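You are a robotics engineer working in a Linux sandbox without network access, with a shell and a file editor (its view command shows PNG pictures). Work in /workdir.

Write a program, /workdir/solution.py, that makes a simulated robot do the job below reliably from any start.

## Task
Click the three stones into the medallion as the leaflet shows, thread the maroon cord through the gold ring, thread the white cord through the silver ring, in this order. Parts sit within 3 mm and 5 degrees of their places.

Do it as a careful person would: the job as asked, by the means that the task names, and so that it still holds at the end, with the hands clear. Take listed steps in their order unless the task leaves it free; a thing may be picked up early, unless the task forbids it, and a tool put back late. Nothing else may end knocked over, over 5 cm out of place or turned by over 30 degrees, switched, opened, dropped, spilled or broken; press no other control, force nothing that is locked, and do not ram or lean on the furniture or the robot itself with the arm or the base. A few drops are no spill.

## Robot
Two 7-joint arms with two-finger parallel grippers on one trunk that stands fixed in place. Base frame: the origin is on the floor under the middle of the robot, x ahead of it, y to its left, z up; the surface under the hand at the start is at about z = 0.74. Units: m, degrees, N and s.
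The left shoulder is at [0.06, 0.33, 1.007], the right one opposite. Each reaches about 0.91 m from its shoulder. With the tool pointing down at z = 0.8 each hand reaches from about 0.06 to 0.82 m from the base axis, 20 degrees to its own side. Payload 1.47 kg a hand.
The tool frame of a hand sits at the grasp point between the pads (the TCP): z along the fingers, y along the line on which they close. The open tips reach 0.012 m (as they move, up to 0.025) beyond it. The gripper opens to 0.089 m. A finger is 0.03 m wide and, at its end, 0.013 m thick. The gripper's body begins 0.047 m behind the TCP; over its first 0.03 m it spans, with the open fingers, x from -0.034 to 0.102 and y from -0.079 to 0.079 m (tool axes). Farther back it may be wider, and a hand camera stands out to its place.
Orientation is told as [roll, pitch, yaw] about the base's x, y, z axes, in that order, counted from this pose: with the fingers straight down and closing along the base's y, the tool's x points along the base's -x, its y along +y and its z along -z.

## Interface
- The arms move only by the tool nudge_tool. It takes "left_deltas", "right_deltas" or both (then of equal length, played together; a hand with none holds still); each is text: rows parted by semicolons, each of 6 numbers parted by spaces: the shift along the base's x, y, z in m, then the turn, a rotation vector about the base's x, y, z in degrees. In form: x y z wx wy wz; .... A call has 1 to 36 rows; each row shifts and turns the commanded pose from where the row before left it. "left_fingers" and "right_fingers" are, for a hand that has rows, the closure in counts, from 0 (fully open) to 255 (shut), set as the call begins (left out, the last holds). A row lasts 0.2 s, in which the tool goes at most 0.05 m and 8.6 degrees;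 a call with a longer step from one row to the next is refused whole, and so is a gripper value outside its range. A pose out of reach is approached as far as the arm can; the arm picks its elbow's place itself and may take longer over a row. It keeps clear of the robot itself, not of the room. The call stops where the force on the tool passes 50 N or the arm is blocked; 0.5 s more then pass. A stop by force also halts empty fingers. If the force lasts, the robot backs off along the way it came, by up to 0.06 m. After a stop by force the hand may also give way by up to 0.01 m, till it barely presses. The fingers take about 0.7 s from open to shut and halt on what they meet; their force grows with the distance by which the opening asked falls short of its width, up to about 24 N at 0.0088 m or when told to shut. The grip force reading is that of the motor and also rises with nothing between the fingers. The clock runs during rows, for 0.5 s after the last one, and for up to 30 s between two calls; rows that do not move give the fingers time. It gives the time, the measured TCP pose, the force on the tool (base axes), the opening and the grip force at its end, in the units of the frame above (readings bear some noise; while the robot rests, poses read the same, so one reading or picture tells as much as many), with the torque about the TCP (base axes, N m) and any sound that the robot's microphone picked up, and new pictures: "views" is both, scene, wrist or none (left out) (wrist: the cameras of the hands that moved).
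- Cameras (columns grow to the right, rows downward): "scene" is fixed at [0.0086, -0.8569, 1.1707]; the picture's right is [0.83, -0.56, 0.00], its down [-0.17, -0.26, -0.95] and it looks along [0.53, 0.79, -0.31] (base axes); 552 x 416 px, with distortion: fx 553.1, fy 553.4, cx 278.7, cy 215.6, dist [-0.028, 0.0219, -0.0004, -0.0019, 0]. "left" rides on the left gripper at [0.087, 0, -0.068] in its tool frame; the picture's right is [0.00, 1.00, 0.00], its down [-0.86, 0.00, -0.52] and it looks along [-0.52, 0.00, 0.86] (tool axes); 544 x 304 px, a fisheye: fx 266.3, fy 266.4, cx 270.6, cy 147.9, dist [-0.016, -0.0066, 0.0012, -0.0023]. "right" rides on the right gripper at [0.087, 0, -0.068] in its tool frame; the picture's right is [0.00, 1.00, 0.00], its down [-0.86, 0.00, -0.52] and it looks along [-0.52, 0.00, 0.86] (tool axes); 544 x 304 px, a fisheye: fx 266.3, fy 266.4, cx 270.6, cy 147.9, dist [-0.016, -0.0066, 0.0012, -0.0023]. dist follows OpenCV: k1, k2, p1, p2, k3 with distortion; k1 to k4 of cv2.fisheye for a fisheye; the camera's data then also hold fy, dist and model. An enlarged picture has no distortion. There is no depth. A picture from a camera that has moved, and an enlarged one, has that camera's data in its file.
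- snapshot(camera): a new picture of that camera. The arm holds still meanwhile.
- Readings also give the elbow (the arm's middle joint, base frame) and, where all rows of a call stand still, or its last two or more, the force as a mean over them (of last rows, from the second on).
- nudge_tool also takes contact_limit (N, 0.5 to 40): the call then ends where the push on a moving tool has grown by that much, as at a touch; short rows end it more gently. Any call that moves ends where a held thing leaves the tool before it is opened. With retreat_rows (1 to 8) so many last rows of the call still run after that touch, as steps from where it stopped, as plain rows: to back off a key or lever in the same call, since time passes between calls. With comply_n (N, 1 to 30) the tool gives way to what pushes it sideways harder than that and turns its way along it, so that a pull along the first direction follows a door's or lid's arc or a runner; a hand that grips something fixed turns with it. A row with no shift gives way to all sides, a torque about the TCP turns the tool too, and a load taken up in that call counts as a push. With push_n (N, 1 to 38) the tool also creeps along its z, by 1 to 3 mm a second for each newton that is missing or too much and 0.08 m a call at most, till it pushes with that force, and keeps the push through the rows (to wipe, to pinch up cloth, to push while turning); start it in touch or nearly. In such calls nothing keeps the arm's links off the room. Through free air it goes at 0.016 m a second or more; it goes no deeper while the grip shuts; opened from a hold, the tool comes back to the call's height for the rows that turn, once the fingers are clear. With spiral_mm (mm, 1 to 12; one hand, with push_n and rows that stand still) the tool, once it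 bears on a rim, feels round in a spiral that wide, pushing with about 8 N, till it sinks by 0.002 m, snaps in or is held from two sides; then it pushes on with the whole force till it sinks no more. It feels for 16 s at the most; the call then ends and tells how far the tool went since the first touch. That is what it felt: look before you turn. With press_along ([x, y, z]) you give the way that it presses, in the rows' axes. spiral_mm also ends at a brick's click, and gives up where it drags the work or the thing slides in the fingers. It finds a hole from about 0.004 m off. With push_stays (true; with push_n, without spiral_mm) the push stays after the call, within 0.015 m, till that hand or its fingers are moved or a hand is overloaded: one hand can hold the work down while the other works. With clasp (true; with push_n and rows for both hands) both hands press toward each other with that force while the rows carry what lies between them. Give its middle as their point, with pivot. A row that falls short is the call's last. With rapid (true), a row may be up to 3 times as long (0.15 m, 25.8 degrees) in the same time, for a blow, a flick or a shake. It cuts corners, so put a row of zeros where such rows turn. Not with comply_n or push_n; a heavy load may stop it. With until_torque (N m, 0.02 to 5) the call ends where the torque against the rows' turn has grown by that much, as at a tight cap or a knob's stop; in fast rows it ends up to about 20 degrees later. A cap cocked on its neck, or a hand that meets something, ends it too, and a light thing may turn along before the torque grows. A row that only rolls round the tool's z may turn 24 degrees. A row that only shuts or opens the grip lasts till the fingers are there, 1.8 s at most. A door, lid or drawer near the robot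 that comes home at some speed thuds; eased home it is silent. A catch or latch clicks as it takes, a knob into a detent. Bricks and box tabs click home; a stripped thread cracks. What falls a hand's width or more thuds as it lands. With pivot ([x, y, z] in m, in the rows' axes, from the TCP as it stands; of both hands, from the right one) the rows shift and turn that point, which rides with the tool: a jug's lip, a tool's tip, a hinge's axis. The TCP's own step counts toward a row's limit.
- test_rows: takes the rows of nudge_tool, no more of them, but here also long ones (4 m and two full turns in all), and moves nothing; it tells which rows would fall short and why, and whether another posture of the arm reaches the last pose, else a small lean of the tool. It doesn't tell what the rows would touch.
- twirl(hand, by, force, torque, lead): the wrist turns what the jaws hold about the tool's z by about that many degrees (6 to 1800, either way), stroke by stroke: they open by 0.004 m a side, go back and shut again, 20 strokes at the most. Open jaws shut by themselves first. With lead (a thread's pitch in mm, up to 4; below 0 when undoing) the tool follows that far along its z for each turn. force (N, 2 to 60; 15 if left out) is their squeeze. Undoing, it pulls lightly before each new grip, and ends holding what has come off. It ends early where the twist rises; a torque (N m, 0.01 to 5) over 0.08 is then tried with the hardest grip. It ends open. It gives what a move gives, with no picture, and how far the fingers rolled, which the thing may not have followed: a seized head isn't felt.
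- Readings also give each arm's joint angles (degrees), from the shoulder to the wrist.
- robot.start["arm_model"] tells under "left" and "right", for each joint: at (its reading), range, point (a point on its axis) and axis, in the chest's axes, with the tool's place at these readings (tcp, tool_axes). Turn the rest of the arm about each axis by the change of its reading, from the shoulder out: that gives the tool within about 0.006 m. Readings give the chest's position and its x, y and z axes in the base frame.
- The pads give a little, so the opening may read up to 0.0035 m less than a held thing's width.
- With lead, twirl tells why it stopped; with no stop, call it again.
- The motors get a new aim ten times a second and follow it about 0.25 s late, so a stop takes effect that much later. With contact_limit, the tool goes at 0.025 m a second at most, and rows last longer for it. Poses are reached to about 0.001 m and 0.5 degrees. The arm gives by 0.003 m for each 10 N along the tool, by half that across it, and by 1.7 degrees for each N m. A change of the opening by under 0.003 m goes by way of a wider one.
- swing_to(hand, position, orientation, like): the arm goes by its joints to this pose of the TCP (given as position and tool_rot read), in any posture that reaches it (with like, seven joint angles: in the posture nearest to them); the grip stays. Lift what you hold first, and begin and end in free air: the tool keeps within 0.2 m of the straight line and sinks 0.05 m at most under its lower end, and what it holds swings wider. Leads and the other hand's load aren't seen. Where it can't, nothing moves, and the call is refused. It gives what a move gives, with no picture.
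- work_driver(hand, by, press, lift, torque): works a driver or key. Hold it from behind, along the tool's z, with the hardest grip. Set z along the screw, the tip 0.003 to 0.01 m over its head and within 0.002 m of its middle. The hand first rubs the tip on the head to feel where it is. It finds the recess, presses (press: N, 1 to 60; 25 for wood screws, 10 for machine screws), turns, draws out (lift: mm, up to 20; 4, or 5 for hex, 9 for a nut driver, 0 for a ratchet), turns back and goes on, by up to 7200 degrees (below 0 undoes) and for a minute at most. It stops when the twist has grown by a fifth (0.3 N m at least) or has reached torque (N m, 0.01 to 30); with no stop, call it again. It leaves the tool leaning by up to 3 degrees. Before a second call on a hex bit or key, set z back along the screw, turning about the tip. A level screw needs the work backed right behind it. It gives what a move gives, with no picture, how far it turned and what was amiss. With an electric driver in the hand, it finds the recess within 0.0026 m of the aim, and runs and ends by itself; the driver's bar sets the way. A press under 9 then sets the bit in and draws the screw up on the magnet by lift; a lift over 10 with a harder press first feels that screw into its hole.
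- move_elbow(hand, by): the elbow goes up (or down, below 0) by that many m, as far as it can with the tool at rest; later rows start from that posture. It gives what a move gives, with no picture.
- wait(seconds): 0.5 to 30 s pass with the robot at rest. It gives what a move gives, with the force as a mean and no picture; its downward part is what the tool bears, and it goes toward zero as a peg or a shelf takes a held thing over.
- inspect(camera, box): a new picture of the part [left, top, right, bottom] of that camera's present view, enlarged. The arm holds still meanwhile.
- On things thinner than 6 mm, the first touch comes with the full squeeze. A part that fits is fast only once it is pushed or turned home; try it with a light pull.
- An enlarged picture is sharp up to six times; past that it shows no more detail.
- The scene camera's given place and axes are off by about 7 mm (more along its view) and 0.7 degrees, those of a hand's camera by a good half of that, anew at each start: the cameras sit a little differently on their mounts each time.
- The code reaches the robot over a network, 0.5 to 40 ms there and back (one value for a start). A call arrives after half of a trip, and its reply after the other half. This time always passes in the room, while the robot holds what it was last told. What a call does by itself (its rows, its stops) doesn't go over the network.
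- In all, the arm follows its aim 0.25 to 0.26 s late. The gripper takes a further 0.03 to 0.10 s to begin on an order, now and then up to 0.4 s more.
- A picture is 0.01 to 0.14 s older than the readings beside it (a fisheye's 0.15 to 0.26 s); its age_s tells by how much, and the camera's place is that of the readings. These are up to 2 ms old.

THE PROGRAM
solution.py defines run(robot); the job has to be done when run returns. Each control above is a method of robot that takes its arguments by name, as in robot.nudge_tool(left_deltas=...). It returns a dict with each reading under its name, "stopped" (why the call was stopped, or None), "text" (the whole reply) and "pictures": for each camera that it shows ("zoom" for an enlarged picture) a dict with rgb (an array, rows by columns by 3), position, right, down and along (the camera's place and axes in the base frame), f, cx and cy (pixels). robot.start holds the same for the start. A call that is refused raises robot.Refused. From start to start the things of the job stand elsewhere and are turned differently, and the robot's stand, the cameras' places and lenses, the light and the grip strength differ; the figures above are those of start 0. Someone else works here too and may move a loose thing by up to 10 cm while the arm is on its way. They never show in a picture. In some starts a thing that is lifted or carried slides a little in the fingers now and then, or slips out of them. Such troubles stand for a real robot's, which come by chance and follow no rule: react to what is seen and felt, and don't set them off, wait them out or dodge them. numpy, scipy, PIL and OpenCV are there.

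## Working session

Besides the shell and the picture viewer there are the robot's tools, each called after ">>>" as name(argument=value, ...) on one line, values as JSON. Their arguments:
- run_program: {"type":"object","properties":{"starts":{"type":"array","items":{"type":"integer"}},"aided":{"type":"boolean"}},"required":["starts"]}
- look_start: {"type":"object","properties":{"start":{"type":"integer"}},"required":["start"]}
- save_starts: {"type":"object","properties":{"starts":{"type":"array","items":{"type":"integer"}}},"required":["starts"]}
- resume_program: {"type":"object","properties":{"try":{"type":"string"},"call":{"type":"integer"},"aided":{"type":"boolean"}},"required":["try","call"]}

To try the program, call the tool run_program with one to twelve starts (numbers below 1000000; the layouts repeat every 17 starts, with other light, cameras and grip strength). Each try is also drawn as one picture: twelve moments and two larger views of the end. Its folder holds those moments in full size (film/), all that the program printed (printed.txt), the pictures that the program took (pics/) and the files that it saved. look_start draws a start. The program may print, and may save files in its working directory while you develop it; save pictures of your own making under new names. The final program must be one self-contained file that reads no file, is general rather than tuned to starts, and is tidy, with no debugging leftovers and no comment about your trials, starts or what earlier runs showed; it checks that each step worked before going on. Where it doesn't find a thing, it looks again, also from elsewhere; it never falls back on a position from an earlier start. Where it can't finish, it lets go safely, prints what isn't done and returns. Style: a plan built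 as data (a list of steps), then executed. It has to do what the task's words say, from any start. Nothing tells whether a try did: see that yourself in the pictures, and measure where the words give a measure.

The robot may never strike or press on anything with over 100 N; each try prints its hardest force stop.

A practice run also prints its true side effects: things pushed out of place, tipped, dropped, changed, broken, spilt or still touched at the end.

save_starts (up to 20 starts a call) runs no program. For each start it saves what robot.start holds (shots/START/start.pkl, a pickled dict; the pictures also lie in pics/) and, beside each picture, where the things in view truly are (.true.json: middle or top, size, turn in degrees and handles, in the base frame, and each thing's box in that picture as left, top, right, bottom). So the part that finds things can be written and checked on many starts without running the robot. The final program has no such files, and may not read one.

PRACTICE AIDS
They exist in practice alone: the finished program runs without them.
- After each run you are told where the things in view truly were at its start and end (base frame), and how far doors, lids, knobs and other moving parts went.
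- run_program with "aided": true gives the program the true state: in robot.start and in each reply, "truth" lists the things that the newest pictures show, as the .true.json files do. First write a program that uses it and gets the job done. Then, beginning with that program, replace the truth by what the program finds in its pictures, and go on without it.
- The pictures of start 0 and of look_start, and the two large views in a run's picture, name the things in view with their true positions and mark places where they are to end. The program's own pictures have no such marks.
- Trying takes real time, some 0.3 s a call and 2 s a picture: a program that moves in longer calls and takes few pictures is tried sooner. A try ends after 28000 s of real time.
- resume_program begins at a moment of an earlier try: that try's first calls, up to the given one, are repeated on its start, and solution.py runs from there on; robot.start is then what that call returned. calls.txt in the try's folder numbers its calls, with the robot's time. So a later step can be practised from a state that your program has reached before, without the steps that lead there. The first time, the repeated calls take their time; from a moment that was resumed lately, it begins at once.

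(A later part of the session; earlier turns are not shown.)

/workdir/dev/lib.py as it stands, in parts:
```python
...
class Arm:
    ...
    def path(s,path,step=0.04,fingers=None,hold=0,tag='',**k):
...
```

```bash
cd /workdir && cat src/40_cords.py
```

```text
# ---------------------------------------------------------------------------------------------
# The cords

CORD_RADIUS = 0.0015
CORD_STEP = 0.003       # between the points of a traced strand
CORD_OPENING = 0.0175
CORD_PINCH = 0.0013     # a harder squeeze would press the cord out of the fingertips
CARRY_HEIGHT = 0.31     # of the TCP above the rings, at which a cord hangs clear of them
LEAD = 0.18             # the length that hangs from the fingers to be threaded
RAKE_TILT = 45.0        # lets the fingertips come in under a ring
THREAD_TILT = 8.0       # brings the hanging end well into the camera's field
# Where to look for a cord: how far ahead of the medallion and toward the cord's ring, and with what yaw.
CORD_SPOTS = [(0, 0.22, 10), (-0.07, 0.1, 10), (0.07, 0.1, 100), (0, -0.1, 100)]
# Ways to take a cord, the best first: the fingers' opening, and their turn from the cord's direction.
CORD_HOLDS = list(product((CORD_OPENING, 0.01, 0.028, 0.04), (0, 20, -20, 40, -40)))
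# The fingers' edge while the cord is fed in: its distance from the ring, its height and the tilt.
FEED = [(0.055, 0.085, -10), (0.045, 0.045, -15), (0.026, 0.02, -20)]


@dataclass(frozen=True)
class Cord:
    name: str
    ring: str

    def signal(self, picture):
        """About one on this cord and zero on the board."""
        if self.name == "maroon":
            value = -picture.green / 0.3
        else:
            value = (picture.blue + 2.5 * np.minimum(picture.green, 0)) / 0.6
        return np.clip(value, 0, 1.5)


MAROON, WHITE = Cord("maroon", "gold"), Cord("white", "silver")


def cord_hand(bench, cord):
    """The hand on the side of the cord's ring, and the direction from the medallion to that ring."""
    outward = unit(bench.medallion.in_ring(cord.ring) - bench.medallion.centre)
    return bench.use("left" if outward[1] > 0 else "right"), outward


class CordMap:
    """What a view shows of a cord that lies on the board."""

    def __init__(self, view, medallion, cord, around, half_size):
        self.plan = plan = Plan(view, [*around[:2], medallion.board_z + CORD_RADIUS], half_size)
        self.in_sight = cv2.erode(plan.board.astype(np.uint8), disc(4)) & ~medallion.covers(view, plan.points)
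        self.ridge = np.clip(cv2.morphologyEx(cord.signal(plan), cv2.MORPH_TOPHAT, disc(6)), 0, 1) * self.in_sight
        self.free = (plan.bare & self.in_sight).astype(np.float32)
        self.middle, self.balls = medallion.centre, medallion.balls()

    def follow(self, start, direction):
        """The points along the cord from a place on it, for as far as it runs on smoothly."""
        points, turns = [start], np.arange(-42, 43, 3)
        while len(points) < 0.5 / CORD_STEP:
            ahead = points[-1] + heading(direction + turns)[:, None] * np.arange(0.002, 0.008, 0.0012)[:, None]
            scores = self.plan.at(self.ridge, ahead).mean(axis=1) - 0.002 * abs(turns)
            if scores.max() < 0.2:
                break
            direction += turns[scores.argmax()]
            points.append(points[-1] + CORD_STEP * heading(direction))
        return np.array(points)

    @cached_property
    def strands(self):
        """The stretches of cord that can be told, each as a row of points."""
        seeds, strands, directions = cv2.blur(self.ridge, (3, 3)), [], np.arange(0, 180, 6)
        for _ in range(12):
            _, strength, _, cell = cv2.minMaxLoc(seeds)
            if strength < 0.3:
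                break
            seed = self.plan.point(cell)
            lines = seed + heading(directions)[:, None] * np.linspace(-0.009, 0.009, 13)[:, None]
            direction = directions[self.plan.at(self.ridge, lines).sum(axis=1).argmax()]
            strand = np.concatenate([self.follow(seed, direction + 180)[:0:-1], self.follow(seed, direction)])
            cv2.polylines(seeds, [self.plan.cell(np.r_[strand, strand[-1:]]).round().astype(np.int32)], False, 0, 12)
            if len(strand) * CORD_STEP > 0.05:
                strands.append(strand)
        return strands

    def is_free(self, points):
        """Whether there is only bare board at these places."""
        return (self.plan.at(self.free, points) > 0.5).mean() > 0.98

    def begins_at_an_end(self, strand):
        fan = heading(bearing(strand[0] - strand[3]) + np.arange(-60, 61, 15))
        return self.is_free(strand[0] + fan[:, None] * np.arange(0.008, 0.015, 0.002)[:, None])

    @staticmethod
    def band(point, yaw, across):
        """Places along the fingers' width, at these distances to either side of a point."""
        sides = np.r_[across, -across][:, None, None] * heading(yaw + 90)
        return point + sides + np.linspace(-0.016, 0.016, 9)[:, None] * heading(yaw)

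    def has_room(self, point, yaw, opening):
        """Whether the open fingers can come down on bare board round this point, clear of the medallion."""
        tips = self.band(point, yaw, opening / 2 + np.linspace(-0.001, FINGER_THICK + 0.002, 9))
        return self.is_free(tips) and gripper_room(self.balls, point + TIP * UP, tool_axes(yaw), opening) > 0.006

    def bulk(self, point, yaw, opening):
        """The width of all the cord that the open fingers would have between them."""
        return opening * (1 - self.plan.at(self.free, self.band(point, yaw, np.arange(0.0005, opening / 2, 0.001))).mean())


@dataclass
class CordGrasp:
    """Where and how to take a cord. `lead` is the length from there to its end, if that suits for threading."""

    strand: np.ndarray
    index: int
    yaw: float
    opening: float
    lead: float | None


def choose_cord_grasp(hand, cord_map, tried):
    """The best new grasp that a map offers, with the hand's camera toward the strand's beginning, or None.

    Best is one at the lead's length from an end. Next is one that takes a single strand,
    in its middle and far from the medallion.
    """
    strands, options = [way for strand in cord_map.strands for way in (strand, strand[::-1])], []
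    for rank, (opening, turn) in enumerate(CORD_HOLDS):
        for strand in strands:
            has_end = rank == 0 and cord_map.begins_at_an_end(strand)
            for index in range(5, len(strand) - 5, 2):
                point, lead = strand[index], index * CORD_STEP + 0.002
                yaw = hand.wrist_yaw(bearing(strand[index + 4] - strand[index - 4]) + turn)
                is_new = all(flat_distance(point, place) > 0.02 for place in tried)
                if yaw is None or not is_new or not cord_map.has_room(point, yaw, opening):
                    continue
                if has_end and abs(lead - LEAD) < 0.025:
                    cost = abs(lead - LEAD) + 10 * flat_distance(point, (strand[index - 5] + strand[index + 5]) / 2)
                else:
                    merit = CORD_STEP * min(index, len(strand) - index) + 2 * min(flat_distance(point, cord_map.middle), 0.15)
                    cost, lead = 0.02 * rank + 300 * max(cord_map.bulk(point, yaw, opening), 0.006) - merit, None
                options.append((cost, CordGrasp(strand, index, yaw, opening, lead)))
        if any(grasp.lead for _, grasp in options):
            break
    return min(options, key=lambda option: option[0])[1] if options else None


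def rake_cord(bench, hand, strands, outward):
    """Draw the cord away from the medallion with the shut fingertips, along the lane that crosses most of it."""
    middle, across, lanes = bench.medallion.centre, np.cross(outward, UP), np.arange(-0.1, 0.101, 0.01)
    points = np.concatenate(strands) - middle
    crossing = np.concatenate([abs(np.gradient(strand @ across)) for strand in strands]) * (points @ outward > 0.06)
    lane = lanes[((abs(points @ across - lanes[:, None]) < 0.012) @ crossing).argmax()]
    yaw = hand.wrist_yaw(bearing(outward))
    axes = tool_axes(yaw, RAKE_TILT)
    start = middle + lane * across + 0.045 * outward + (0.008 - RING_HEIGHT) * UP - axes @ [-FINGER_HALF, 0, TIP]
    hand.travel(start - 0.1 * axes[:, 2], yaw, RAKE_TILT, bench.safe_z, opening=0)
    hand.move(start, step=0.01)
    hand.move(start - 0.012 * UP, step=0.0015, contact_limit=2)
    note("rake", lane, (hand.position - start) * 1e3, gripper_room(bench.medallion.balls(), hand.position, axes, 0))  # DEV
    hand.move(hand.aim + 0.2 * outward, step=0.01, push_n=2, press_along=[0, 0, -1])
    note("raked", (hand.position - start) * 1e3)  # DEV
    hand.move(hand.aim - 0.02 * outward + 0.03 * UP, step=0.01)


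def find_cord(bench, hand, cord, outward):
    """Look over the board, from several places if need be, for a grasp. A cord that offers none is raked out."""
    fallback, strands = None, []
    for x, out, yaw in CORD_SPOTS:
        spot = bench.medallion.centre + [x, 0, -RING_HEIGHT] + out * outward
        bench.face(hand, spot, 0.38, yaw * hand.outward, 22, opening=0.089)
        cord_map = CordMap(hand.look(spot, 0.3), bench.medallion, cord, spot, (0.25, 0.26))
        grasp = choose_cord_grasp(hand, cord_map, bench.tried)
        note("cord", cord.name, grasp and (len(grasp.strand), (grasp.strand[grasp.index] - bench.medallion.centre)[:2], round(grasp.yaw), grasp.opening, grasp.lead))  # DEV
        if grasp and grasp.lead:
            return grasp
        fallback, strands = fallback or grasp, strands + cord_map.strands
    if fallback:
        return fallback
    if not strands:
        raise Setback(f"the {cord.name} cord was not found")
    rake_cord(bench, hand, strands, outward)
    raise Setback("the fingers had no room round the cord")


def straddle_cord(bench, hand, cord, grasp):
    """Set the open fingertips down on the board, one on either side of the cord."""
    place = grasp.strand[grasp.index]
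    bench.tried.append(place)
    hand.travel(place + (TIP + 0.07) * UP, grasp.yaw, 0, bench.safe_z, opening=grasp.opening, rest=1)
    near = CordMap(hand.look(place, 0.07), bench.medallion, cord, place, (0.06, 0.06))
    seen = grasp.strand[max(0, grasp.index - 12):grasp.index + 12]
    shifts = heading(grasp.yaw + 90) * np.arange(-0.006, 0.0061, 0.0005)[:, None]
    match = near.plan.at(cv2.blur(near.ridge, (3, 3)), seen + shifts[:, None]).mean(axis=1)
    note("match %.2f" % match.max(), shifts[match.argmax()])  # DEV
    if match.max() < 0.35:
        raise Setback("the cord does not lie where it was seen")
    place = place + shifts[match.argmax()]
    hand.move(place + (TIP + 0.006) * UP, step=0.02)
    hand.move(place + (TIP - 0.006) * UP, step=0.0015, contact_limit=2)


def lift_cord(bench, hand):
    """Pinch the cord, with the fingertips pressed lightly on the board, and lift it till it hangs free."""
    hand.move(rest=2, push_n=5, push_stays=True)
    hand.fingers(CORD_PINCH, push_n=5)
    note("cord grip", hand.width, _REC.log[-1][2][hand.side + "_gripper_force"])  # DEV
    hand.rise(hand.aim[2] + 0.02, step=0.007)
    hand.rise(bench.medallion.centre[2] + CARRY_HEIGHT, eased=True)


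def lay_cord(bench, hand, outward):
    """Lay a held cord out on the board beside the medallion, drawing it away from there, and let go."""
    board = bench.medallion.centre + (TIP - RING_HEIGHT) * UP
    hand.rise(bench.medallion.centre[2] + CARRY_HEIGHT, step=0.02)
    hand.move(board + 0.11 * outward + 0.34 * UP, hand.wrist_yaw(bearing(outward) + 90 * hand.outward), 0, eased=True)
    hand.move(board + 0.14 * outward + 0.2 * UP)
    hand.move(board + 0.35 * outward + 0.02 * UP, step=0.02)
    release_cord(hand)


def release_cord(hand):
    hand.fingers(0.019)
    hand.move(hand.aim + 0.08 * UP, step=0.02)


def spot_tip(view, cord, guess, reach):
    """The hanging end's place at the height of the guess and within reach of it, or None.

    In the picture the cord comes up from the fingers and stops, with bare board on three sides.
    """
    scale, signal = view.scale(guess), np.clip(2 * cord.signal(view), 0, 1)
    half = int(0.006 * scale)
    down, across = np.mgrid[-half:half + 1, -half:half + 1] / scale
    score = np.zeros_like(signal)
    for lean in np.radians(np.arange(-45, 46, 15)):
        along, side = down * np.cos(lean) + across * np.sin(lean), across * np.cos(lean) - down * np.sin(lean)
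        stub = abs(along - 0.0022) < 0.0028
        parts = [stub & (abs(side) < 0.0009), stub & (abs(side - 0.003) < 0.0005), stub & (abs(side + 0.003) < 0.0005),
                 (abs(side) < 0.002) & (abs(along + 0.0025) < 0.0008)]
        on, *off = (cv2.filter2D(signal, -1, part / part.sum()) for part in parts)
        score = np.maximum(score, on - np.max(off, axis=0))
    within = cv2.circle(np.zeros_like(score), view.project(guess).astype(int).tolist(), int(reach * scale), 1, -1)
    _, strength, _, pixel = cv2.minMaxLoc(score * within)
    origin, direction = view.ray(pixel)
    note("  tip %.2f" % strength, (origin + direction * (guess - origin)[2] / direction[2] - guess) * 1e3)  # DEV
    return origin + direction * (guess - origin)[2] / direction[2] if strength > 0.55 else None


def sight_tip(hand, cord, guess, reach):
    """The hanging end's place once it hangs still, and the line of sight to it."""
    last = None
    for pause in (1.0, 0.5, 0.8, 1.4, 2.0, 2.6):
        hand.wait(pause)
        view = hand.look(guess, reach + 0.01)
        tip = spot_tip(view, cord, guess, reach)
        if tip is not None and last is not None and np.linalg.norm(tip - last) < 0.0025:
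            return (tip + last) / 2, unit(tip - view.camera()[0])
        last = tip
    raise Setback("the cord's end does not hang where it should")


def lower_through(bench, hand, cord, lead, outward):
    """Hang the cord's end over the ring and lower it through along the camera's line of sight."""
    ring, yaw = bench.medallion.in_ring(cord.ring), bearing(outward) - 45 * hand.outward
    hanging = -0.062 * heading(yaw) - (lead + TIP - 0.014) * UP      # from the TCP to the cord's end
    hand.move(ring + 0.07 * outward + 0.04 * UP - hanging, yaw, THREAD_TILT, eased=True)
    tip, sight = sight_tip(hand, cord, hand.position + hanging, 0.045)
    for beyond, reach in ((-0.035, 0.012), (0.025, 0.008)):
        target = ring + beyond * sight
        note("aim", beyond, (tip - hand.position) * 1e3, (target - tip) * 1e3)  # DEV
        hand.move(hand.aim + target - tip, step=0.01, eased=True)
        tip, sight = sight_tip(hand, cord, target, reach)


def feed(bench, hand, cord):
    """Feed the hanging length in after the end."""
    ring = bench.medallion.in_ring(cord.ring)
    for distance, height, tilt in FEED:
        edge = ring + distance * heading(hand.yaw) + height * UP
        hand.move(edge - tool_axes(hand.yaw, tilt) @ [FINGER_HALF, 0, TIP], tilt=tilt, step=0.01, eased=True)


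def is_threaded(bench, cord):
    """Whether views from all round agree on a place where the cord passes through the ring's opening."""
    hand, outward = cord_hand(bench, cord)
    cells = np.mgrid[-0.011:0.0111:0.0004, -0.011:0.0111:0.0004].reshape(2, -1)
    cells = cells[:, np.hypot(*cells) < RING_RADIUS - RING_WIRE + 0.0003]
    agreement = np.ones(cells.shape[1])
    for turn, slant in ((-60, 35), (0, 50), (60, 35), (60, 0)):
        bench.face(hand, bench.medallion.centre + 0.02 * outward, 0.22, bearing(outward) + turn, CLEAR_SIGHT - slant)
        view = hand.look(bench.medallion.centre, 0.062)
        bench.track_medallion(view)
        agreement = np.minimum(agreement, view.sample(cord.signal(view), view.project(bench.medallion.in_ring(cord.ring, *cells))))
    note("threaded", cord.name, [int((agreement > t).sum()) for t in (0.3, 0.45, 0.6, 0.8)], bench.medallion.centre, bench.medallion.yaw)  # DEV
    return (agreement > 0.6).sum() >= 12


def thread_cord(bench, cord):
    """Thread a cord through its ring."""
    bench.headroom = 0.12
    hand, outward = cord_hand(bench, cord)
    grasp = find_cord(bench, hand, cord, outward)
    straddle_cord(bench, hand, cord, grasp)
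    try:
        lift_cord(bench, hand)
        if grasp.lead is None:
            raise Setback("no end of the cord lay free")
        lower_through(bench, hand, cord, grasp.lead, outward)
        feed(bench, hand, cord)
    except Slipped:
        release_cord(hand)
        raise
    except bench.mishaps:
        lay_cord(bench, hand, outward)
        raise
    release_cord(hand)
    if not is_threaded(bench, cord):
        raise Setback("the cord does not pass through the ring")


def check_cord(bench, cord):
    """See that a threaded cord has stayed in its ring, and thread it anew if it has not."""
    if not is_threaded(bench, cord):
        thread_cord(bench, cord)
```

>>> run_program(starts=[127,128,129,130,131,132,133,134,135,136,137,138])

```text
start 127: the program ran to its end; ended at 537 s after 345 calls; force stops 0; side effects: none; picture: runs/041_start127/film.png
truly, at the start (base frame, m): green stone middle [0.241, 0.142, 0.757], turned -139.0 degrees; red stone middle [0.291, -0.116, 0.757], turned -109.0 degrees; blue stone middle [0.291, -0.033, 0.757], turned -6.0 degrees; maroon cord middle [0.394, 0.294, 0.753]; gold ring top [0.395, 0.094, 0.821], turned 0.0 degrees; white cord middle [0.394, -0.182, 0.753]; silver ring top [0.395, 0.016, 0.821], turned -180.0 degrees; gold medallion middle [0.395, 0.055, 0.821], turned -90.0 degrees; yellow rope middle [0.598, -0.115, 0.747]; yellow work board middle [0.385, 0.055, 0.778], turned -90.0 degrees; red rope brass end middle [0.628, -0.148, 0.748], turned 178.0 degrees; blue rope middle [0.598, 0.225, 0.747]; yellow rope brass end middle [0.598, -0.273, 0.748], turned 178.0 degrees; blue rope brass end middle [0.598, 0.112, 0.748], turned 178.0 degrees; red rope brass end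 middle [0.628, 0.258, 0.748], turned -1.0 degrees; blue rope brass end middle [0.598, 0.338, 0.748], turned -1.0 degrees
truly, at the end (base frame, m): green stone middle [0.396, 0.055, 0.82], turned 171.0 degrees; red stone middle [0.376, 0.055, 0.82], turned 121.0 degrees; blue stone middle [0.416, 0.055, 0.82], turned 37.0 degrees; maroon cord middle [0.417, 0.122, 0.772]; gold ring top [0.395, 0.094, 0.821], turned 1.0 degrees; white cord middle [0.421, -0.002, 0.773]; silver ring top [0.396, 0.016, 0.821], turned -179.0 degrees; blue napkin middle [0.332, -0.567, 0.754]; red tea towel middle [0.542, -0.554, 0.756]; blue rope brass end middle [0.598, 0.338, 0.748], turned -1.0 degrees
Trying to thread the maroon cord through the gold ring: it slipped out of the fingers.
Trying to thread the maroon cord through the gold ring: no end of the cord lay free.
The job is done.

start 128: the program ran to its end; ended at 472 s after 302 calls; force stops 0; side effects: none; picture: runs/041_start128/film.png
truly, at the start (base frame, m): green stone middle [0.328, -0.115, 0.757], turned 68.0 degrees; red stone middle [0.29, -0.109, 0.757], turned -172.0 degrees; blue stone middle [0.396, 0.11, 0.757], turned -35.0 degrees; maroon cord middle [0.444, 0.144, 0.753]; gold ring top [0.445, -0.056, 0.821], turned 0.0 degrees; white cord middle [0.444, -0.332, 0.753]; silver ring top [0.445, -0.134, 0.821], turned -180.0 degrees; gold medallion middle [0.445, -0.095, 0.821], turned -90.0 degrees; yellow work board middle [0.435, -0.095, 0.778], turned -90.0 degrees; yellow rope middle [0.648, -0.265, 0.747]; yellow rope brass end middle [0.648, -0.107, 0.748], turned -1.0 degrees; red rope brass end middle [0.678, -0.298, 0.748], turned 178.0 degrees; red rope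 middle [0.678, -0.095, 0.746]; blue rope brass end middle [0.648, -0.038, 0.748], turned 178.0 degrees; yellow rope brass end middle [0.648, -0.423, 0.748], turned 178.0 degrees
truly, at the end (base frame, m): green stone middle [0.445, -0.096, 0.82], turned -93.0 degrees; red stone middle [0.425, -0.096, 0.82], turned 56.0 degrees; blue stone middle [0.465, -0.096, 0.82], turned 16.0 degrees; maroon cord middle [0.462, -0.039, 0.771]; gold ring top [0.445, -0.057, 0.821], turned 0.0 degrees; white cord middle [0.471, -0.155, 0.773]; silver ring top [0.445, -0.134, 0.821], turned 180.0 degrees; blue napkin middle [0.382, -0.717, 0.754]
The job is done.

start 129: the program ran to its end; ended at 462 s after 298 calls; force stops 0; side effects: none; picture: runs/041_start129/film.png
truly, at the start (base frame, m): green stone middle [0.276, -0.002, 0.757], turned -102.0 degrees; red stone middle [0.257, 0.073, 0.757], turned -82.0 degrees; blue stone middle [0.296, -0.119, 0.757], turned -145.0 degrees; maroon cord middle [0.394, 0.194, 0.753]; gold ring top [0.395, -0.006, 0.821], turned 0.0 degrees; white cord middle [0.394, -0.282, 0.753]; silver ring top [0.395, -0.084, 0.821], turned -180.0 degrees; gold medallion middle [0.395, -0.045, 0.821], turned -90.0 degrees; yellow work board middle [0.385, -0.045, 0.778], turned -90.0 degrees; blue rope middle [0.598, 0.125, 0.747]; blue rope brass end middle [0.598, 0.238, 0.748], turned -1.0 degrees; yellow rope middle [0.598, -0.215, 0.747]; red rope brass end middle [0.628, 0.158, 0.748], turned -1.0 degrees; yellow rope brass end middle [0.598, -0.057, 0.748], turned -1.0 degrees; blue rope brass end middle [0.598, 0.012, 0.748], turned 178.0 degrees
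truly, at the end (base frame, m): green stone middle [0.396, -0.045, 0.82], turned -151.0 degrees; red stone middle [0.376, -0.046, 0.82], turned 45.0 degrees; blue stone middle [0.416, -0.045, 0.82], turned -109.0 degrees; maroon cord middle [0.419, 0.013, 0.774]; gold ring top [0.394, -0.007, 0.821], turned 2.0 degrees; white cord middle [0.417, -0.1, 0.771]; silver ring top [0.397, -0.084, 0.821], turned -178.0 degrees; blue napkin middle [0.332, -0.667, 0.754]; red tea towel middle [0.542, -0.654, 0.756]; yellow rope brass end middle [0.598, -0.373, 0.748], turned 178.0 degrees
The job is done.

start 130: the program ran to its end; ended at 509 s after 333 calls; force stops 0; side effects: none; picture: runs/041_start130/film.png
truly, at the start (base frame, m): green stone middle [0.276, 0.011, 0.757], turned -17.0 degrees; red stone middle [0.267, 0.105, 0.757], turned -76.0 degrees; blue stone middle [0.371, -0.053, 0.757], turned -101.0 degrees; maroon cord middle [0.394, 0.294, 0.753]; gold ring top [0.395, 0.094, 0.821], turned 0.0 degrees; white cord middle [0.394, -0.182, 0.753]; silver ring top [0.395, 0.016, 0.821], turned -180.0 degrees; gold medallion middle [0.395, 0.055, 0.821], turned -90.0 degrees; yellow work board middle [0.385, 0.055, 0.778], turned -90.0 degrees; blue rope middle [0.598, 0.225, 0.747]; blue rope brass end middle [0.598, 0.112, 0.748], turned 178.0 degrees; red rope brass end middle [0.628, 0.258, 0.748], turned -1.0 degrees; blue rope brass end middle [0.598, 0.338, 0.748], turned -1.0 degrees; yellow rope brass end middle [0.598, 0.043, 0.748], turned -1.0 degrees; red rope middle [0.628, 0.055, 0.746]; yellow rope middle [0.598, -0.115, 0.747]
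truly, at the end (base frame, m): green stone middle [0.396, 0.055, 0.82], turned -87.0 degrees; red stone middle [0.376, 0.055, 0.82], turned 51.0 degrees; blue stone middle [0.416, 0.055, 0.82], turned -18.0 degrees; maroon cord middle [0.413, 0.111, 0.771]; gold ring top [0.395, 0.094, 0.821], turned 1.0 degrees; white cord middle [0.427, -0.003, 0.772]; silver ring top [0.396, 0.017, 0.821], turned -179.0 degrees; blue napkin middle [0.332, -0.567, 0.754]; red tea towel middle [0.542, -0.554, 0.756]; blue rope brass end middle [0.598, 0.338, 0.748], turned -1.0 degrees
The blue stone slipped out of the fingers.
The job is done.

start 131: the program ran to its end; ended at 438 s after 290 calls; force stops 0; side effects: none; picture: runs/041_start131/film.png
truly, at the start (base frame, m): green stone middle [0.301, -0.012, 0.757], turned 65.0 degrees; red stone middle [0.3, -0.249, 0.757], turned -30.0 degrees; blue stone middle [0.352, -0.061, 0.757], turned 89.0 degrees; maroon cord middle [0.444, 0.144, 0.753]; gold ring top [0.445, -0.056, 0.821], turned 0.0 degrees; white cord middle [0.444, -0.332, 0.753]; silver ring top [0.445, -0.134, 0.821], turned -180.0 degrees; gold medallion middle [0.445, -0.095, 0.821], turned -90.0 degrees; yellow work board middle [0.435, -0.095, 0.778], turned -90.0 degrees; yellow rope middle [0.648, -0.265, 0.747]
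truly, at the end (base frame, m): green stone middle [0.445, -0.095, 0.82], turned 114.0 degrees; red stone middle [0.425, -0.094, 0.82], turned 104.0 degrees; blue stone middle [0.465, -0.095, 0.82], turned -32.0 degrees; maroon cord middle [0.48, -0.011, 0.773]; gold ring top [0.446, -0.056, 0.821], turned -1.0 degrees; white cord middle [0.455, -0.164, 0.773]; silver ring top [0.444, -0.133, 0.821], turned 179.0 degrees; blue napkin middle [0.382, -0.717, 0.754]
The job is done.

start 132: the program ran to its end; ended at 528 s after 329 calls; force stops 0; side effects: none; picture: runs/041_start132/film.png
truly, at the start (base frame, m): green stone middle [0.368, 0.178, 0.757], turned 81.0 degrees; red stone middle [0.299, -0.075, 0.757], turned -123.0 degrees; blue stone middle [0.41, 0.088, 0.757], turned -28.0 degrees; maroon cord middle [0.444, 0.244, 0.753]; gold ring top [0.445, 0.044, 0.821], turned 0.0 degrees; white cord middle [0.444, -0.232, 0.753]; silver ring top [0.445, -0.034, 0.821], turned -180.0 degrees; gold medallion middle [0.445, 0.005, 0.821], turned -90.0 degrees; yellow work board middle [0.435, 0.005, 0.778], turned -90.0 degrees; yellow rope middle [0.648, -0.165, 0.747]; blue rope middle [0.648, 0.175, 0.747]; yellow rope brass end middle [0.648, -0.007, 0.748], turned -1.0 degrees; red rope brass end middle [0.678, -0.198, 0.748], turned 178.0 degrees; blue rope brass end middle [0.648, 0.288, 0.748], turned -1.0 degrees; red rope brass end middle [0.678, 0.208, 0.748], turned -1.0 degrees; blue rope brass end middle [0.648, 0.062, 0.748], turned 178.0 degrees
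truly, at the end (base frame, m): green stone middle [0.445, 0.004, 0.82], turned 128.0 degrees; red stone middle [0.425, 0.006, 0.82], turned 104.0 degrees; blue stone middle [0.465, 0.003, 0.82], turned -145.0 degrees; maroon cord middle [0.468, 0.071, 0.773]; gold ring top [0.448, 0.043, 0.821], turned -4.0 degrees; white cord middle [0.457, -0.061, 0.77]; silver ring top [0.442, -0.034, 0.821], turned 176.0 degrees; blue napkin middle [0.382, -0.617, 0.754]; red tea towel middle [0.591, -0.604, 0.756]
Trying to thread the white cord through the silver ring: it slipped out of the fingers.
The job is done.

start 133: the program ran to its end; ended at 478 s after 308 calls; force stops 0; side effects: none; picture: runs/041_start133/film.png
truly, at the start (base frame, m): green stone middle [0.249, -0.126, 0.757], turned 122.0 degrees; red stone middle [0.264, -0.075, 0.757], turned -91.0 degrees; blue stone middle [0.36, -0.049, 0.757], turned 68.0 degrees; maroon cord middle [0.394, 0.294, 0.753]; gold ring top [0.395, 0.094, 0.821], turned 0.0 degrees; white cord middle [0.394, -0.182, 0.753]; silver ring top [0.395, 0.016, 0.821], turned -180.0 degrees; gold medallion middle [0.395, 0.055, 0.821], turned -90.0 degrees; yellow rope brass end middle [0.598, -0.273, 0.748], turned 178.0 degrees; yellow rope middle [0.598, -0.115, 0.747]; yellow work board middle [0.385, 0.055, 0.778], turned -90.0 degrees; red rope brass end middle [0.628, -0.148, 0.748], turned 178.0 degrees; yellow rope brass end middle [0.598, 0.043, 0.748], turned -1.0 degrees; blue rope brass end middle [0.598, 0.112, 0.748], turned 178.0 degrees; blue rope middle [0.598, 0.225, 0.747]
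truly, at the end (base frame, m): green stone middle [0.396, 0.055, 0.82], turned 75.0 degrees; red stone middle [0.376, 0.055, 0.82], turned 134.0 degrees; blue stone middle [0.416, 0.056, 0.82], turned 147.0 degrees; maroon cord middle [0.421, 0.121, 0.773]; gold ring top [0.395, 0.094, 0.821], turned 1.0 degrees; white cord middle [0.436, -0.029, 0.773]; silver ring top [0.397, 0.016, 0.821], turned -179.0 degrees; blue napkin middle [0.332, -0.567, 0.754]; red tea towel middle [0.542, -0.554, 0.756]; blue rope brass end middle [0.598, 0.338, 0.748], turned -1.0 degrees
The green stone slipped out of the fingers.
The job is done.

start 134: the program ran to its end; ended at 534 s after 353 calls; force stops 0; side effects: none; picture: runs/041_start134/film.png
truly, at the start (base frame, m): green stone middle [0.388, 0.076, 0.757], turned 8.0 degrees; red stone middle [0.387, 0.033, 0.757], turned 5.0 degrees; blue stone middle [0.354, 0.022, 0.757], turned -60.0 degrees; maroon cord middle [0.444, 0.244, 0.753]; gold ring top [0.445, 0.044, 0.821], turned 0.0 degrees; white cord middle [0.444, -0.232, 0.753]; silver ring top [0.445, -0.034, 0.821], turned -180.0 degrees; gold medallion middle [0.445, 0.005, 0.821], turned -90.0 degrees; yellow work board middle [0.435, 0.005, 0.778], turned -90.0 degrees; yellow rope middle [0.648, -0.165, 0.747]; red rope brass end middle [0.678, -0.198, 0.748], turned 178.0 degrees; yellow rope brass end middle [0.648, -0.007, 0.748], turned -1.0 degrees; blue rope middle [0.648, 0.175, 0.747]; yellow rope brass end middle [0.648, -0.323, 0.748], turned 178.0 degrees; blue rope brass end middle [0.648, 0.288, 0.748], turned -1.0 degrees; red rope middle [0.678, 0.005, 0.746]
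truly, at the end (base frame, m): green stone middle [0.446, 0.005, 0.82], turned 61.0 degrees; red stone middle [0.426, 0.005, 0.82], turned -11.0 degrees; blue stone middle [0.466, 0.004, 0.82], turned 81.0 degrees; maroon cord middle [0.46, 0.07, 0.771]; gold ring top [0.446, 0.044, 0.821], turned -1.0 degrees; white cord middle [0.47, -0.05, 0.774]; silver ring top [0.445, -0.034, 0.821], turned 179.0 degrees; blue napkin middle [0.382, -0.617, 0.754]; red tea towel middle [0.592, -0.604, 0.756]
Trying to click in the green stone: the stone does not stand where it was seen.
The job is done.

start 135: the program ran to its end; ended at 646 s after 416 calls; force stops 0; side effects: none; picture: runs/041_start135/film.png
truly, at the start (base frame, m): green stone middle [0.299, -0.186, 0.757], turned 85.0 degrees; red stone middle [0.321, 0.06, 0.757], turned 43.0 degrees; blue stone middle [0.313, 0.017, 0.757], turned -150.0 degrees; maroon cord middle [0.394, 0.094, 0.753]; gold ring top [0.395, -0.106, 0.821], turned 0.0 degrees; white cord middle [0.394, -0.382, 0.753]; silver ring top [0.395, -0.184, 0.821], turned -180.0 degrees; gold medallion middle [0.395, -0.145, 0.821], turned -90.0 degrees; yellow work board middle [0.385, -0.145, 0.778], turned -90.0 degrees; blue rope brass end middle [0.598, 0.138, 0.748], turned -1.0 degrees; blue rope middle [0.598, 0.025, 0.747]; yellow rope middle [0.598, -0.315, 0.747]; red rope brass end middle [0.628, 0.058, 0.748], turned -1.0 degrees; yellow rope brass end middle [0.598, -0.157, 0.748], turned -1.0 degrees; blue rope brass end middle [0.598, -0.088, 0.748], turned 178.0 degrees; red rope brass end middle [0.628, -0.348, 0.748], turned 178.0 degrees
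truly, at the end (base frame, m): green stone middle [0.395, -0.145, 0.82], turned -63.0 degrees; red stone middle [0.375, -0.147, 0.82], turned -45.0 degrees; blue stone middle [0.415, -0.144, 0.82], turned -101.0 degrees; maroon cord middle [0.442, -0.073, 0.77]; gold ring top [0.393, -0.107, 0.821], turned 4.0 degrees; white cord middle [0.435, -0.204, 0.772]; silver ring top [0.397, -0.184, 0.821], turned -176.0 degrees; gold medallion middle [0.395, -0.145, 0.821], turned -86.0 degrees; yellow rope brass end middle [0.598, -0.473, 0.748], turned 178.0 degrees; blue napkin middle [0.332, -0.767, 0.754]; yellow rope middle [0.598, -0.315, 0.747]
Trying to thread the white cord through the silver ring: it slipped out of the fingers.
Trying to thread the white cord through the silver ring: no end of the cord lay free.
Trying to thread the white cord through the silver ring: it slipped out of the fingers.
The job is done.

start 136: the program ran to its end; ended at 467 s after 300 calls; force stops 0; side effects: none; picture: runs/041_start136/film.png
truly, at the start (base frame, m): green stone middle [0.341, 0.088, 0.757], turned 143.0 degrees; red stone middle [0.271, -0.188, 0.757], turned 172.0 degrees; blue stone middle [0.305, 0.062, 0.757], turned -45.0 degrees; maroon cord middle [0.394, 0.094, 0.753]; gold ring top [0.395, -0.106, 0.821], turned 0.0 degrees; white cord middle [0.394, -0.382, 0.753]; silver ring top [0.395, -0.184, 0.821], turned -180.0 degrees; gold medallion middle [0.395, -0.145, 0.821], turned -90.0 degrees; yellow rope middle [0.598, -0.315, 0.747]; yellow rope brass end middle [0.598, -0.473, 0.748], turned 178.0 degrees; red rope brass end middle [0.628, -0.348, 0.748], turned 178.0 degrees; yellow work board middle [0.385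, -0.145, 0.778], turned -90.0 degrees; yellow rope brass end middle [0.598, -0.157, 0.748], turned -1.0 degrees; red rope middle [0.628, -0.145, 0.746]
truly, at the end (base frame, m): green stone middle [0.395, -0.146, 0.82], turned 136.0 degrees; red stone middle [0.375, -0.145, 0.82], turned 42.0 degrees; blue stone middle [0.415, -0.146, 0.82], turned 8.0 degrees; maroon cord middle [0.434, -0.065, 0.772]; gold ring top [0.395, -0.107, 0.821], turned 0.0 degrees; white cord middle [0.438, -0.173, 0.777]; silver ring top [0.394, -0.184, 0.821], turned 180.0 degrees; gold medallion middle [0.395, -0.146, 0.821], turned -90.0 degrees; yellow rope brass end middle [0.598, -0.473, 0.748], turned 178.0 degrees; blue napkin middle [0.332, -0.767, 0.754]; yellow rope middle [0.598, -0.315, 0.747]
The job is done.

start 137: the program ran to its end; ended at 439 s after 285 calls; force stops 0; side effects: none; picture: runs/041_start137/film.png
truly, at the start (base frame, m): green stone middle [0.264, -0.223, 0.757], turned 143.0 degrees; red stone middle [0.232, -0.036, 0.757], turned 54.0 degrees; blue stone middle [0.261, -0.115, 0.757], turned -101.0 degrees; maroon cord middle [0.394, 0.144, 0.753]; gold ring top [0.395, -0.056, 0.821], turned 0.0 degrees; white cord middle [0.394, -0.332, 0.753]; silver ring top [0.395, -0.134, 0.821], turned -180.0 degrees; gold medallion middle [0.395, -0.095, 0.821], turned -90.0 degrees; yellow work board middle [0.385, -0.095, 0.778], turned -90.0 degrees; blue rope middle [0.598, 0.075, 0.747]; blue rope brass end middle [0.598, 0.188, 0.748], turned -1.0 degrees; yellow rope middle [0.598, -0.265, 0.747]; red rope brass end middle [0.628, 0.108, 0.748], turned -1.0 degrees; blue rope brass end middle [0.598, -0.038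, 0.748], turned 178.0 degrees; red rope brass end middle [0.628, -0.298, 0.748], turned 178.0 degrees; yellow rope brass end middle [0.598, -0.107, 0.748], turned -1.0 degrees
truly, at the end (base frame, m): green stone middle [0.395, -0.096, 0.82], turned -165.0 degrees; red stone middle [0.375, -0.096, 0.82], turned -76.0 degrees; blue stone middle [0.415, -0.096, 0.82], turned -46.0 degrees; maroon cord middle [0.429, -0.01, 0.773]; gold ring top [0.395, -0.057, 0.821], turned 0.0 degrees; white cord middle [0.431, -0.173, 0.772]; silver ring top [0.395, -0.135, 0.821], turned -180.0 degrees; blue napkin middle [0.332, -0.717, 0.754]; yellow rope brass end middle [0.598, -0.423, 0.748], turned 178.0 degrees; red tea towel middle [0.542, -0.704, 0.756]
The job is done.

start 138: the program ran to its end; ended at 467 s after 308 calls; force stops 0; side effects: none; picture: runs/041_start138/film.png
truly, at the start (base frame, m): green stone middle [0.241, -0.115, 0.757], turned 124.0 degrees; red stone middle [0.332, -0.073, 0.757], turned 28.0 degrees; blue stone middle [0.248, 0.139, 0.757], turned 166.0 degrees; maroon cord middle [0.394, 0.244, 0.753]; gold ring top [0.395, 0.044, 0.821], turned 0.0 degrees; white cord middle [0.394, -0.232, 0.753]; silver ring top [0.395, -0.034, 0.821], turned -180.0 degrees; gold medallion middle [0.395, 0.005, 0.821], turned -90.0 degrees; blue rope middle [0.598, 0.175, 0.747]; yellow work board middle [0.385, 0.005, 0.778], turned -90.0 degrees; blue rope brass end middle [0.598, 0.288, 0.748], turned -1.0 degrees; blue rope brass end middle [0.598, 0.062, 0.748], turned 178.0 degrees; red rope brass end middle [0.628, 0.208, 0.748], turned -1.0 degrees; yellow rope brass end middle [0.598, -0.007, 0.748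], turned -1.0 degrees; red rope middle [0.628, 0.005, 0.746]
truly, at the end (base frame, m): green stone middle [0.396, 0.005, 0.82], turned -102.0 degrees; red stone middle [0.376, 0.005, 0.82], turned 26.0 degrees; blue stone middle [0.416, 0.005, 0.82], turned 91.0 degrees; maroon cord middle [0.421, 0.06, 0.774]; gold ring top [0.395, 0.044, 0.821], turned 1.0 degrees; white cord middle [0.434, -0.082, 0.772]; silver ring top [0.396, -0.034, 0.821], turned -179.0 degrees; blue napkin middle [0.332, -0.617, 0.754]; red tea towel middle [0.542, -0.604, 0.756]; yellow rope brass end middle [0.598, -0.323, 0.748], turned 178.0 degrees
Trying to click in the green stone: the stone does not stand where it was seen.
The job is done.
```

```bash
cd /workdir && cat dev/last.py; python dev/last.py 6 runs/041_start127:6 runs/041_start128:6 runs/041_start129:6 runs/041_start130:6; ls runs/041_start127/pics | grep png | tail -16 | tr '\n' ' '
```

```text
import sys,glob,os
from PIL import Image, ImageDraw
ims=[]
for a in sys.argv[2:]:
    d,n=a.split(':')
    for f in sorted(glob.glob(d+'/pics/*zoom*.png'))[-int(n):]:
        im=Image.open(f).convert('RGB').resize((330,330)); ImageDraw.Draw(im).text((4,4),d[-2:]+' '+os.path.basename(f),fill=(0,0,255)); ims.append(im)
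c=int(sys.argv[1]); r=(len(ims)+c-1)//c
o=Image.new('RGB',(330*c,330*r))
for i,im in enumerate(ims): o.paste(im,(330*(i%c),330*(i//c)))
o.save('/tmp/a.png')
332_zoom.png 334_zoom.png 337_zoom.png 339_zoom.png 348_zoom.png 351_zoom.png 354_zoom.png 357_zoom.png 363_zoom.png 367_zoom.png 370_zoom.png 373_zoom.png 376_zoom.png 379_zoom.png 382_zoom.png 385_zoom.png 
```

View /workdir/runs/041_start135/film.png

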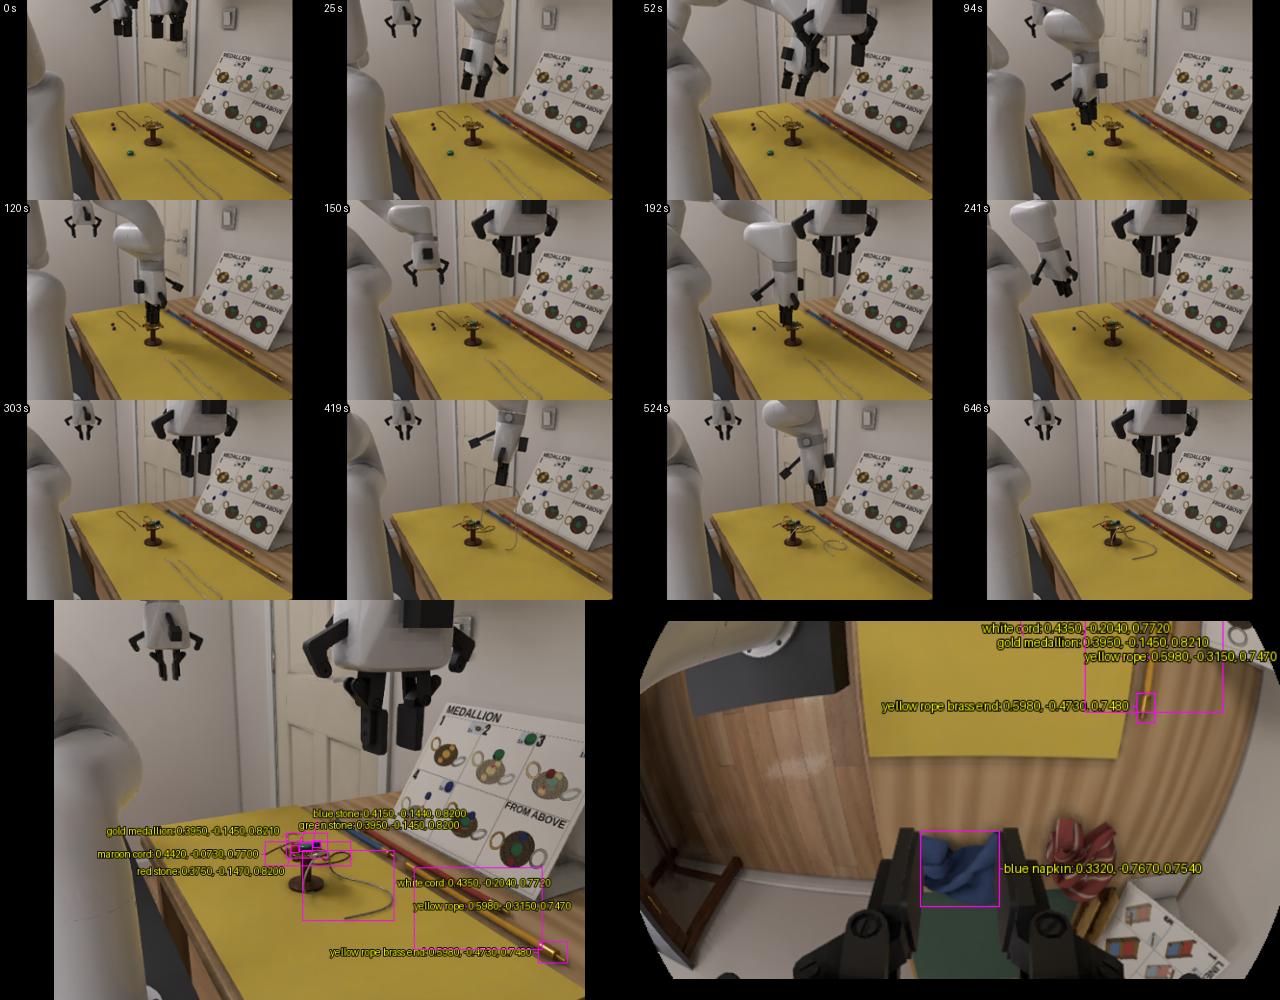

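```bash
cd /workdir && cat > /tmp/m.py <<'E'
import glob,os
from PIL import Image, ImageDraw
for k,group in enumerate([(127,128,129,130),(131,132,133,134),(135,136,137,138)]):
    o=Image.new('RGB',(400*4,400*4))
    for r,s in enumerate(group):
        fs=sorted(glob.glob(f'runs/041_start{s}/pics/*zoom*.png'))
        for c,i in enumerate((-11,-10,-7,-6)):
            im=Image.open(fs[i]).convert('RGB').resize((400,400),Image.LANCZOS); ImageDraw.Draw(im).text((4,4),f'{s} '+os.path.basename(fs[i]),fill=(0,0,255)); o.paste(im,(400*c,400*r))
    o.save(f'/tmp/v{k}.png')
E
python /tmp/m.py
```

```text
(no output)
```

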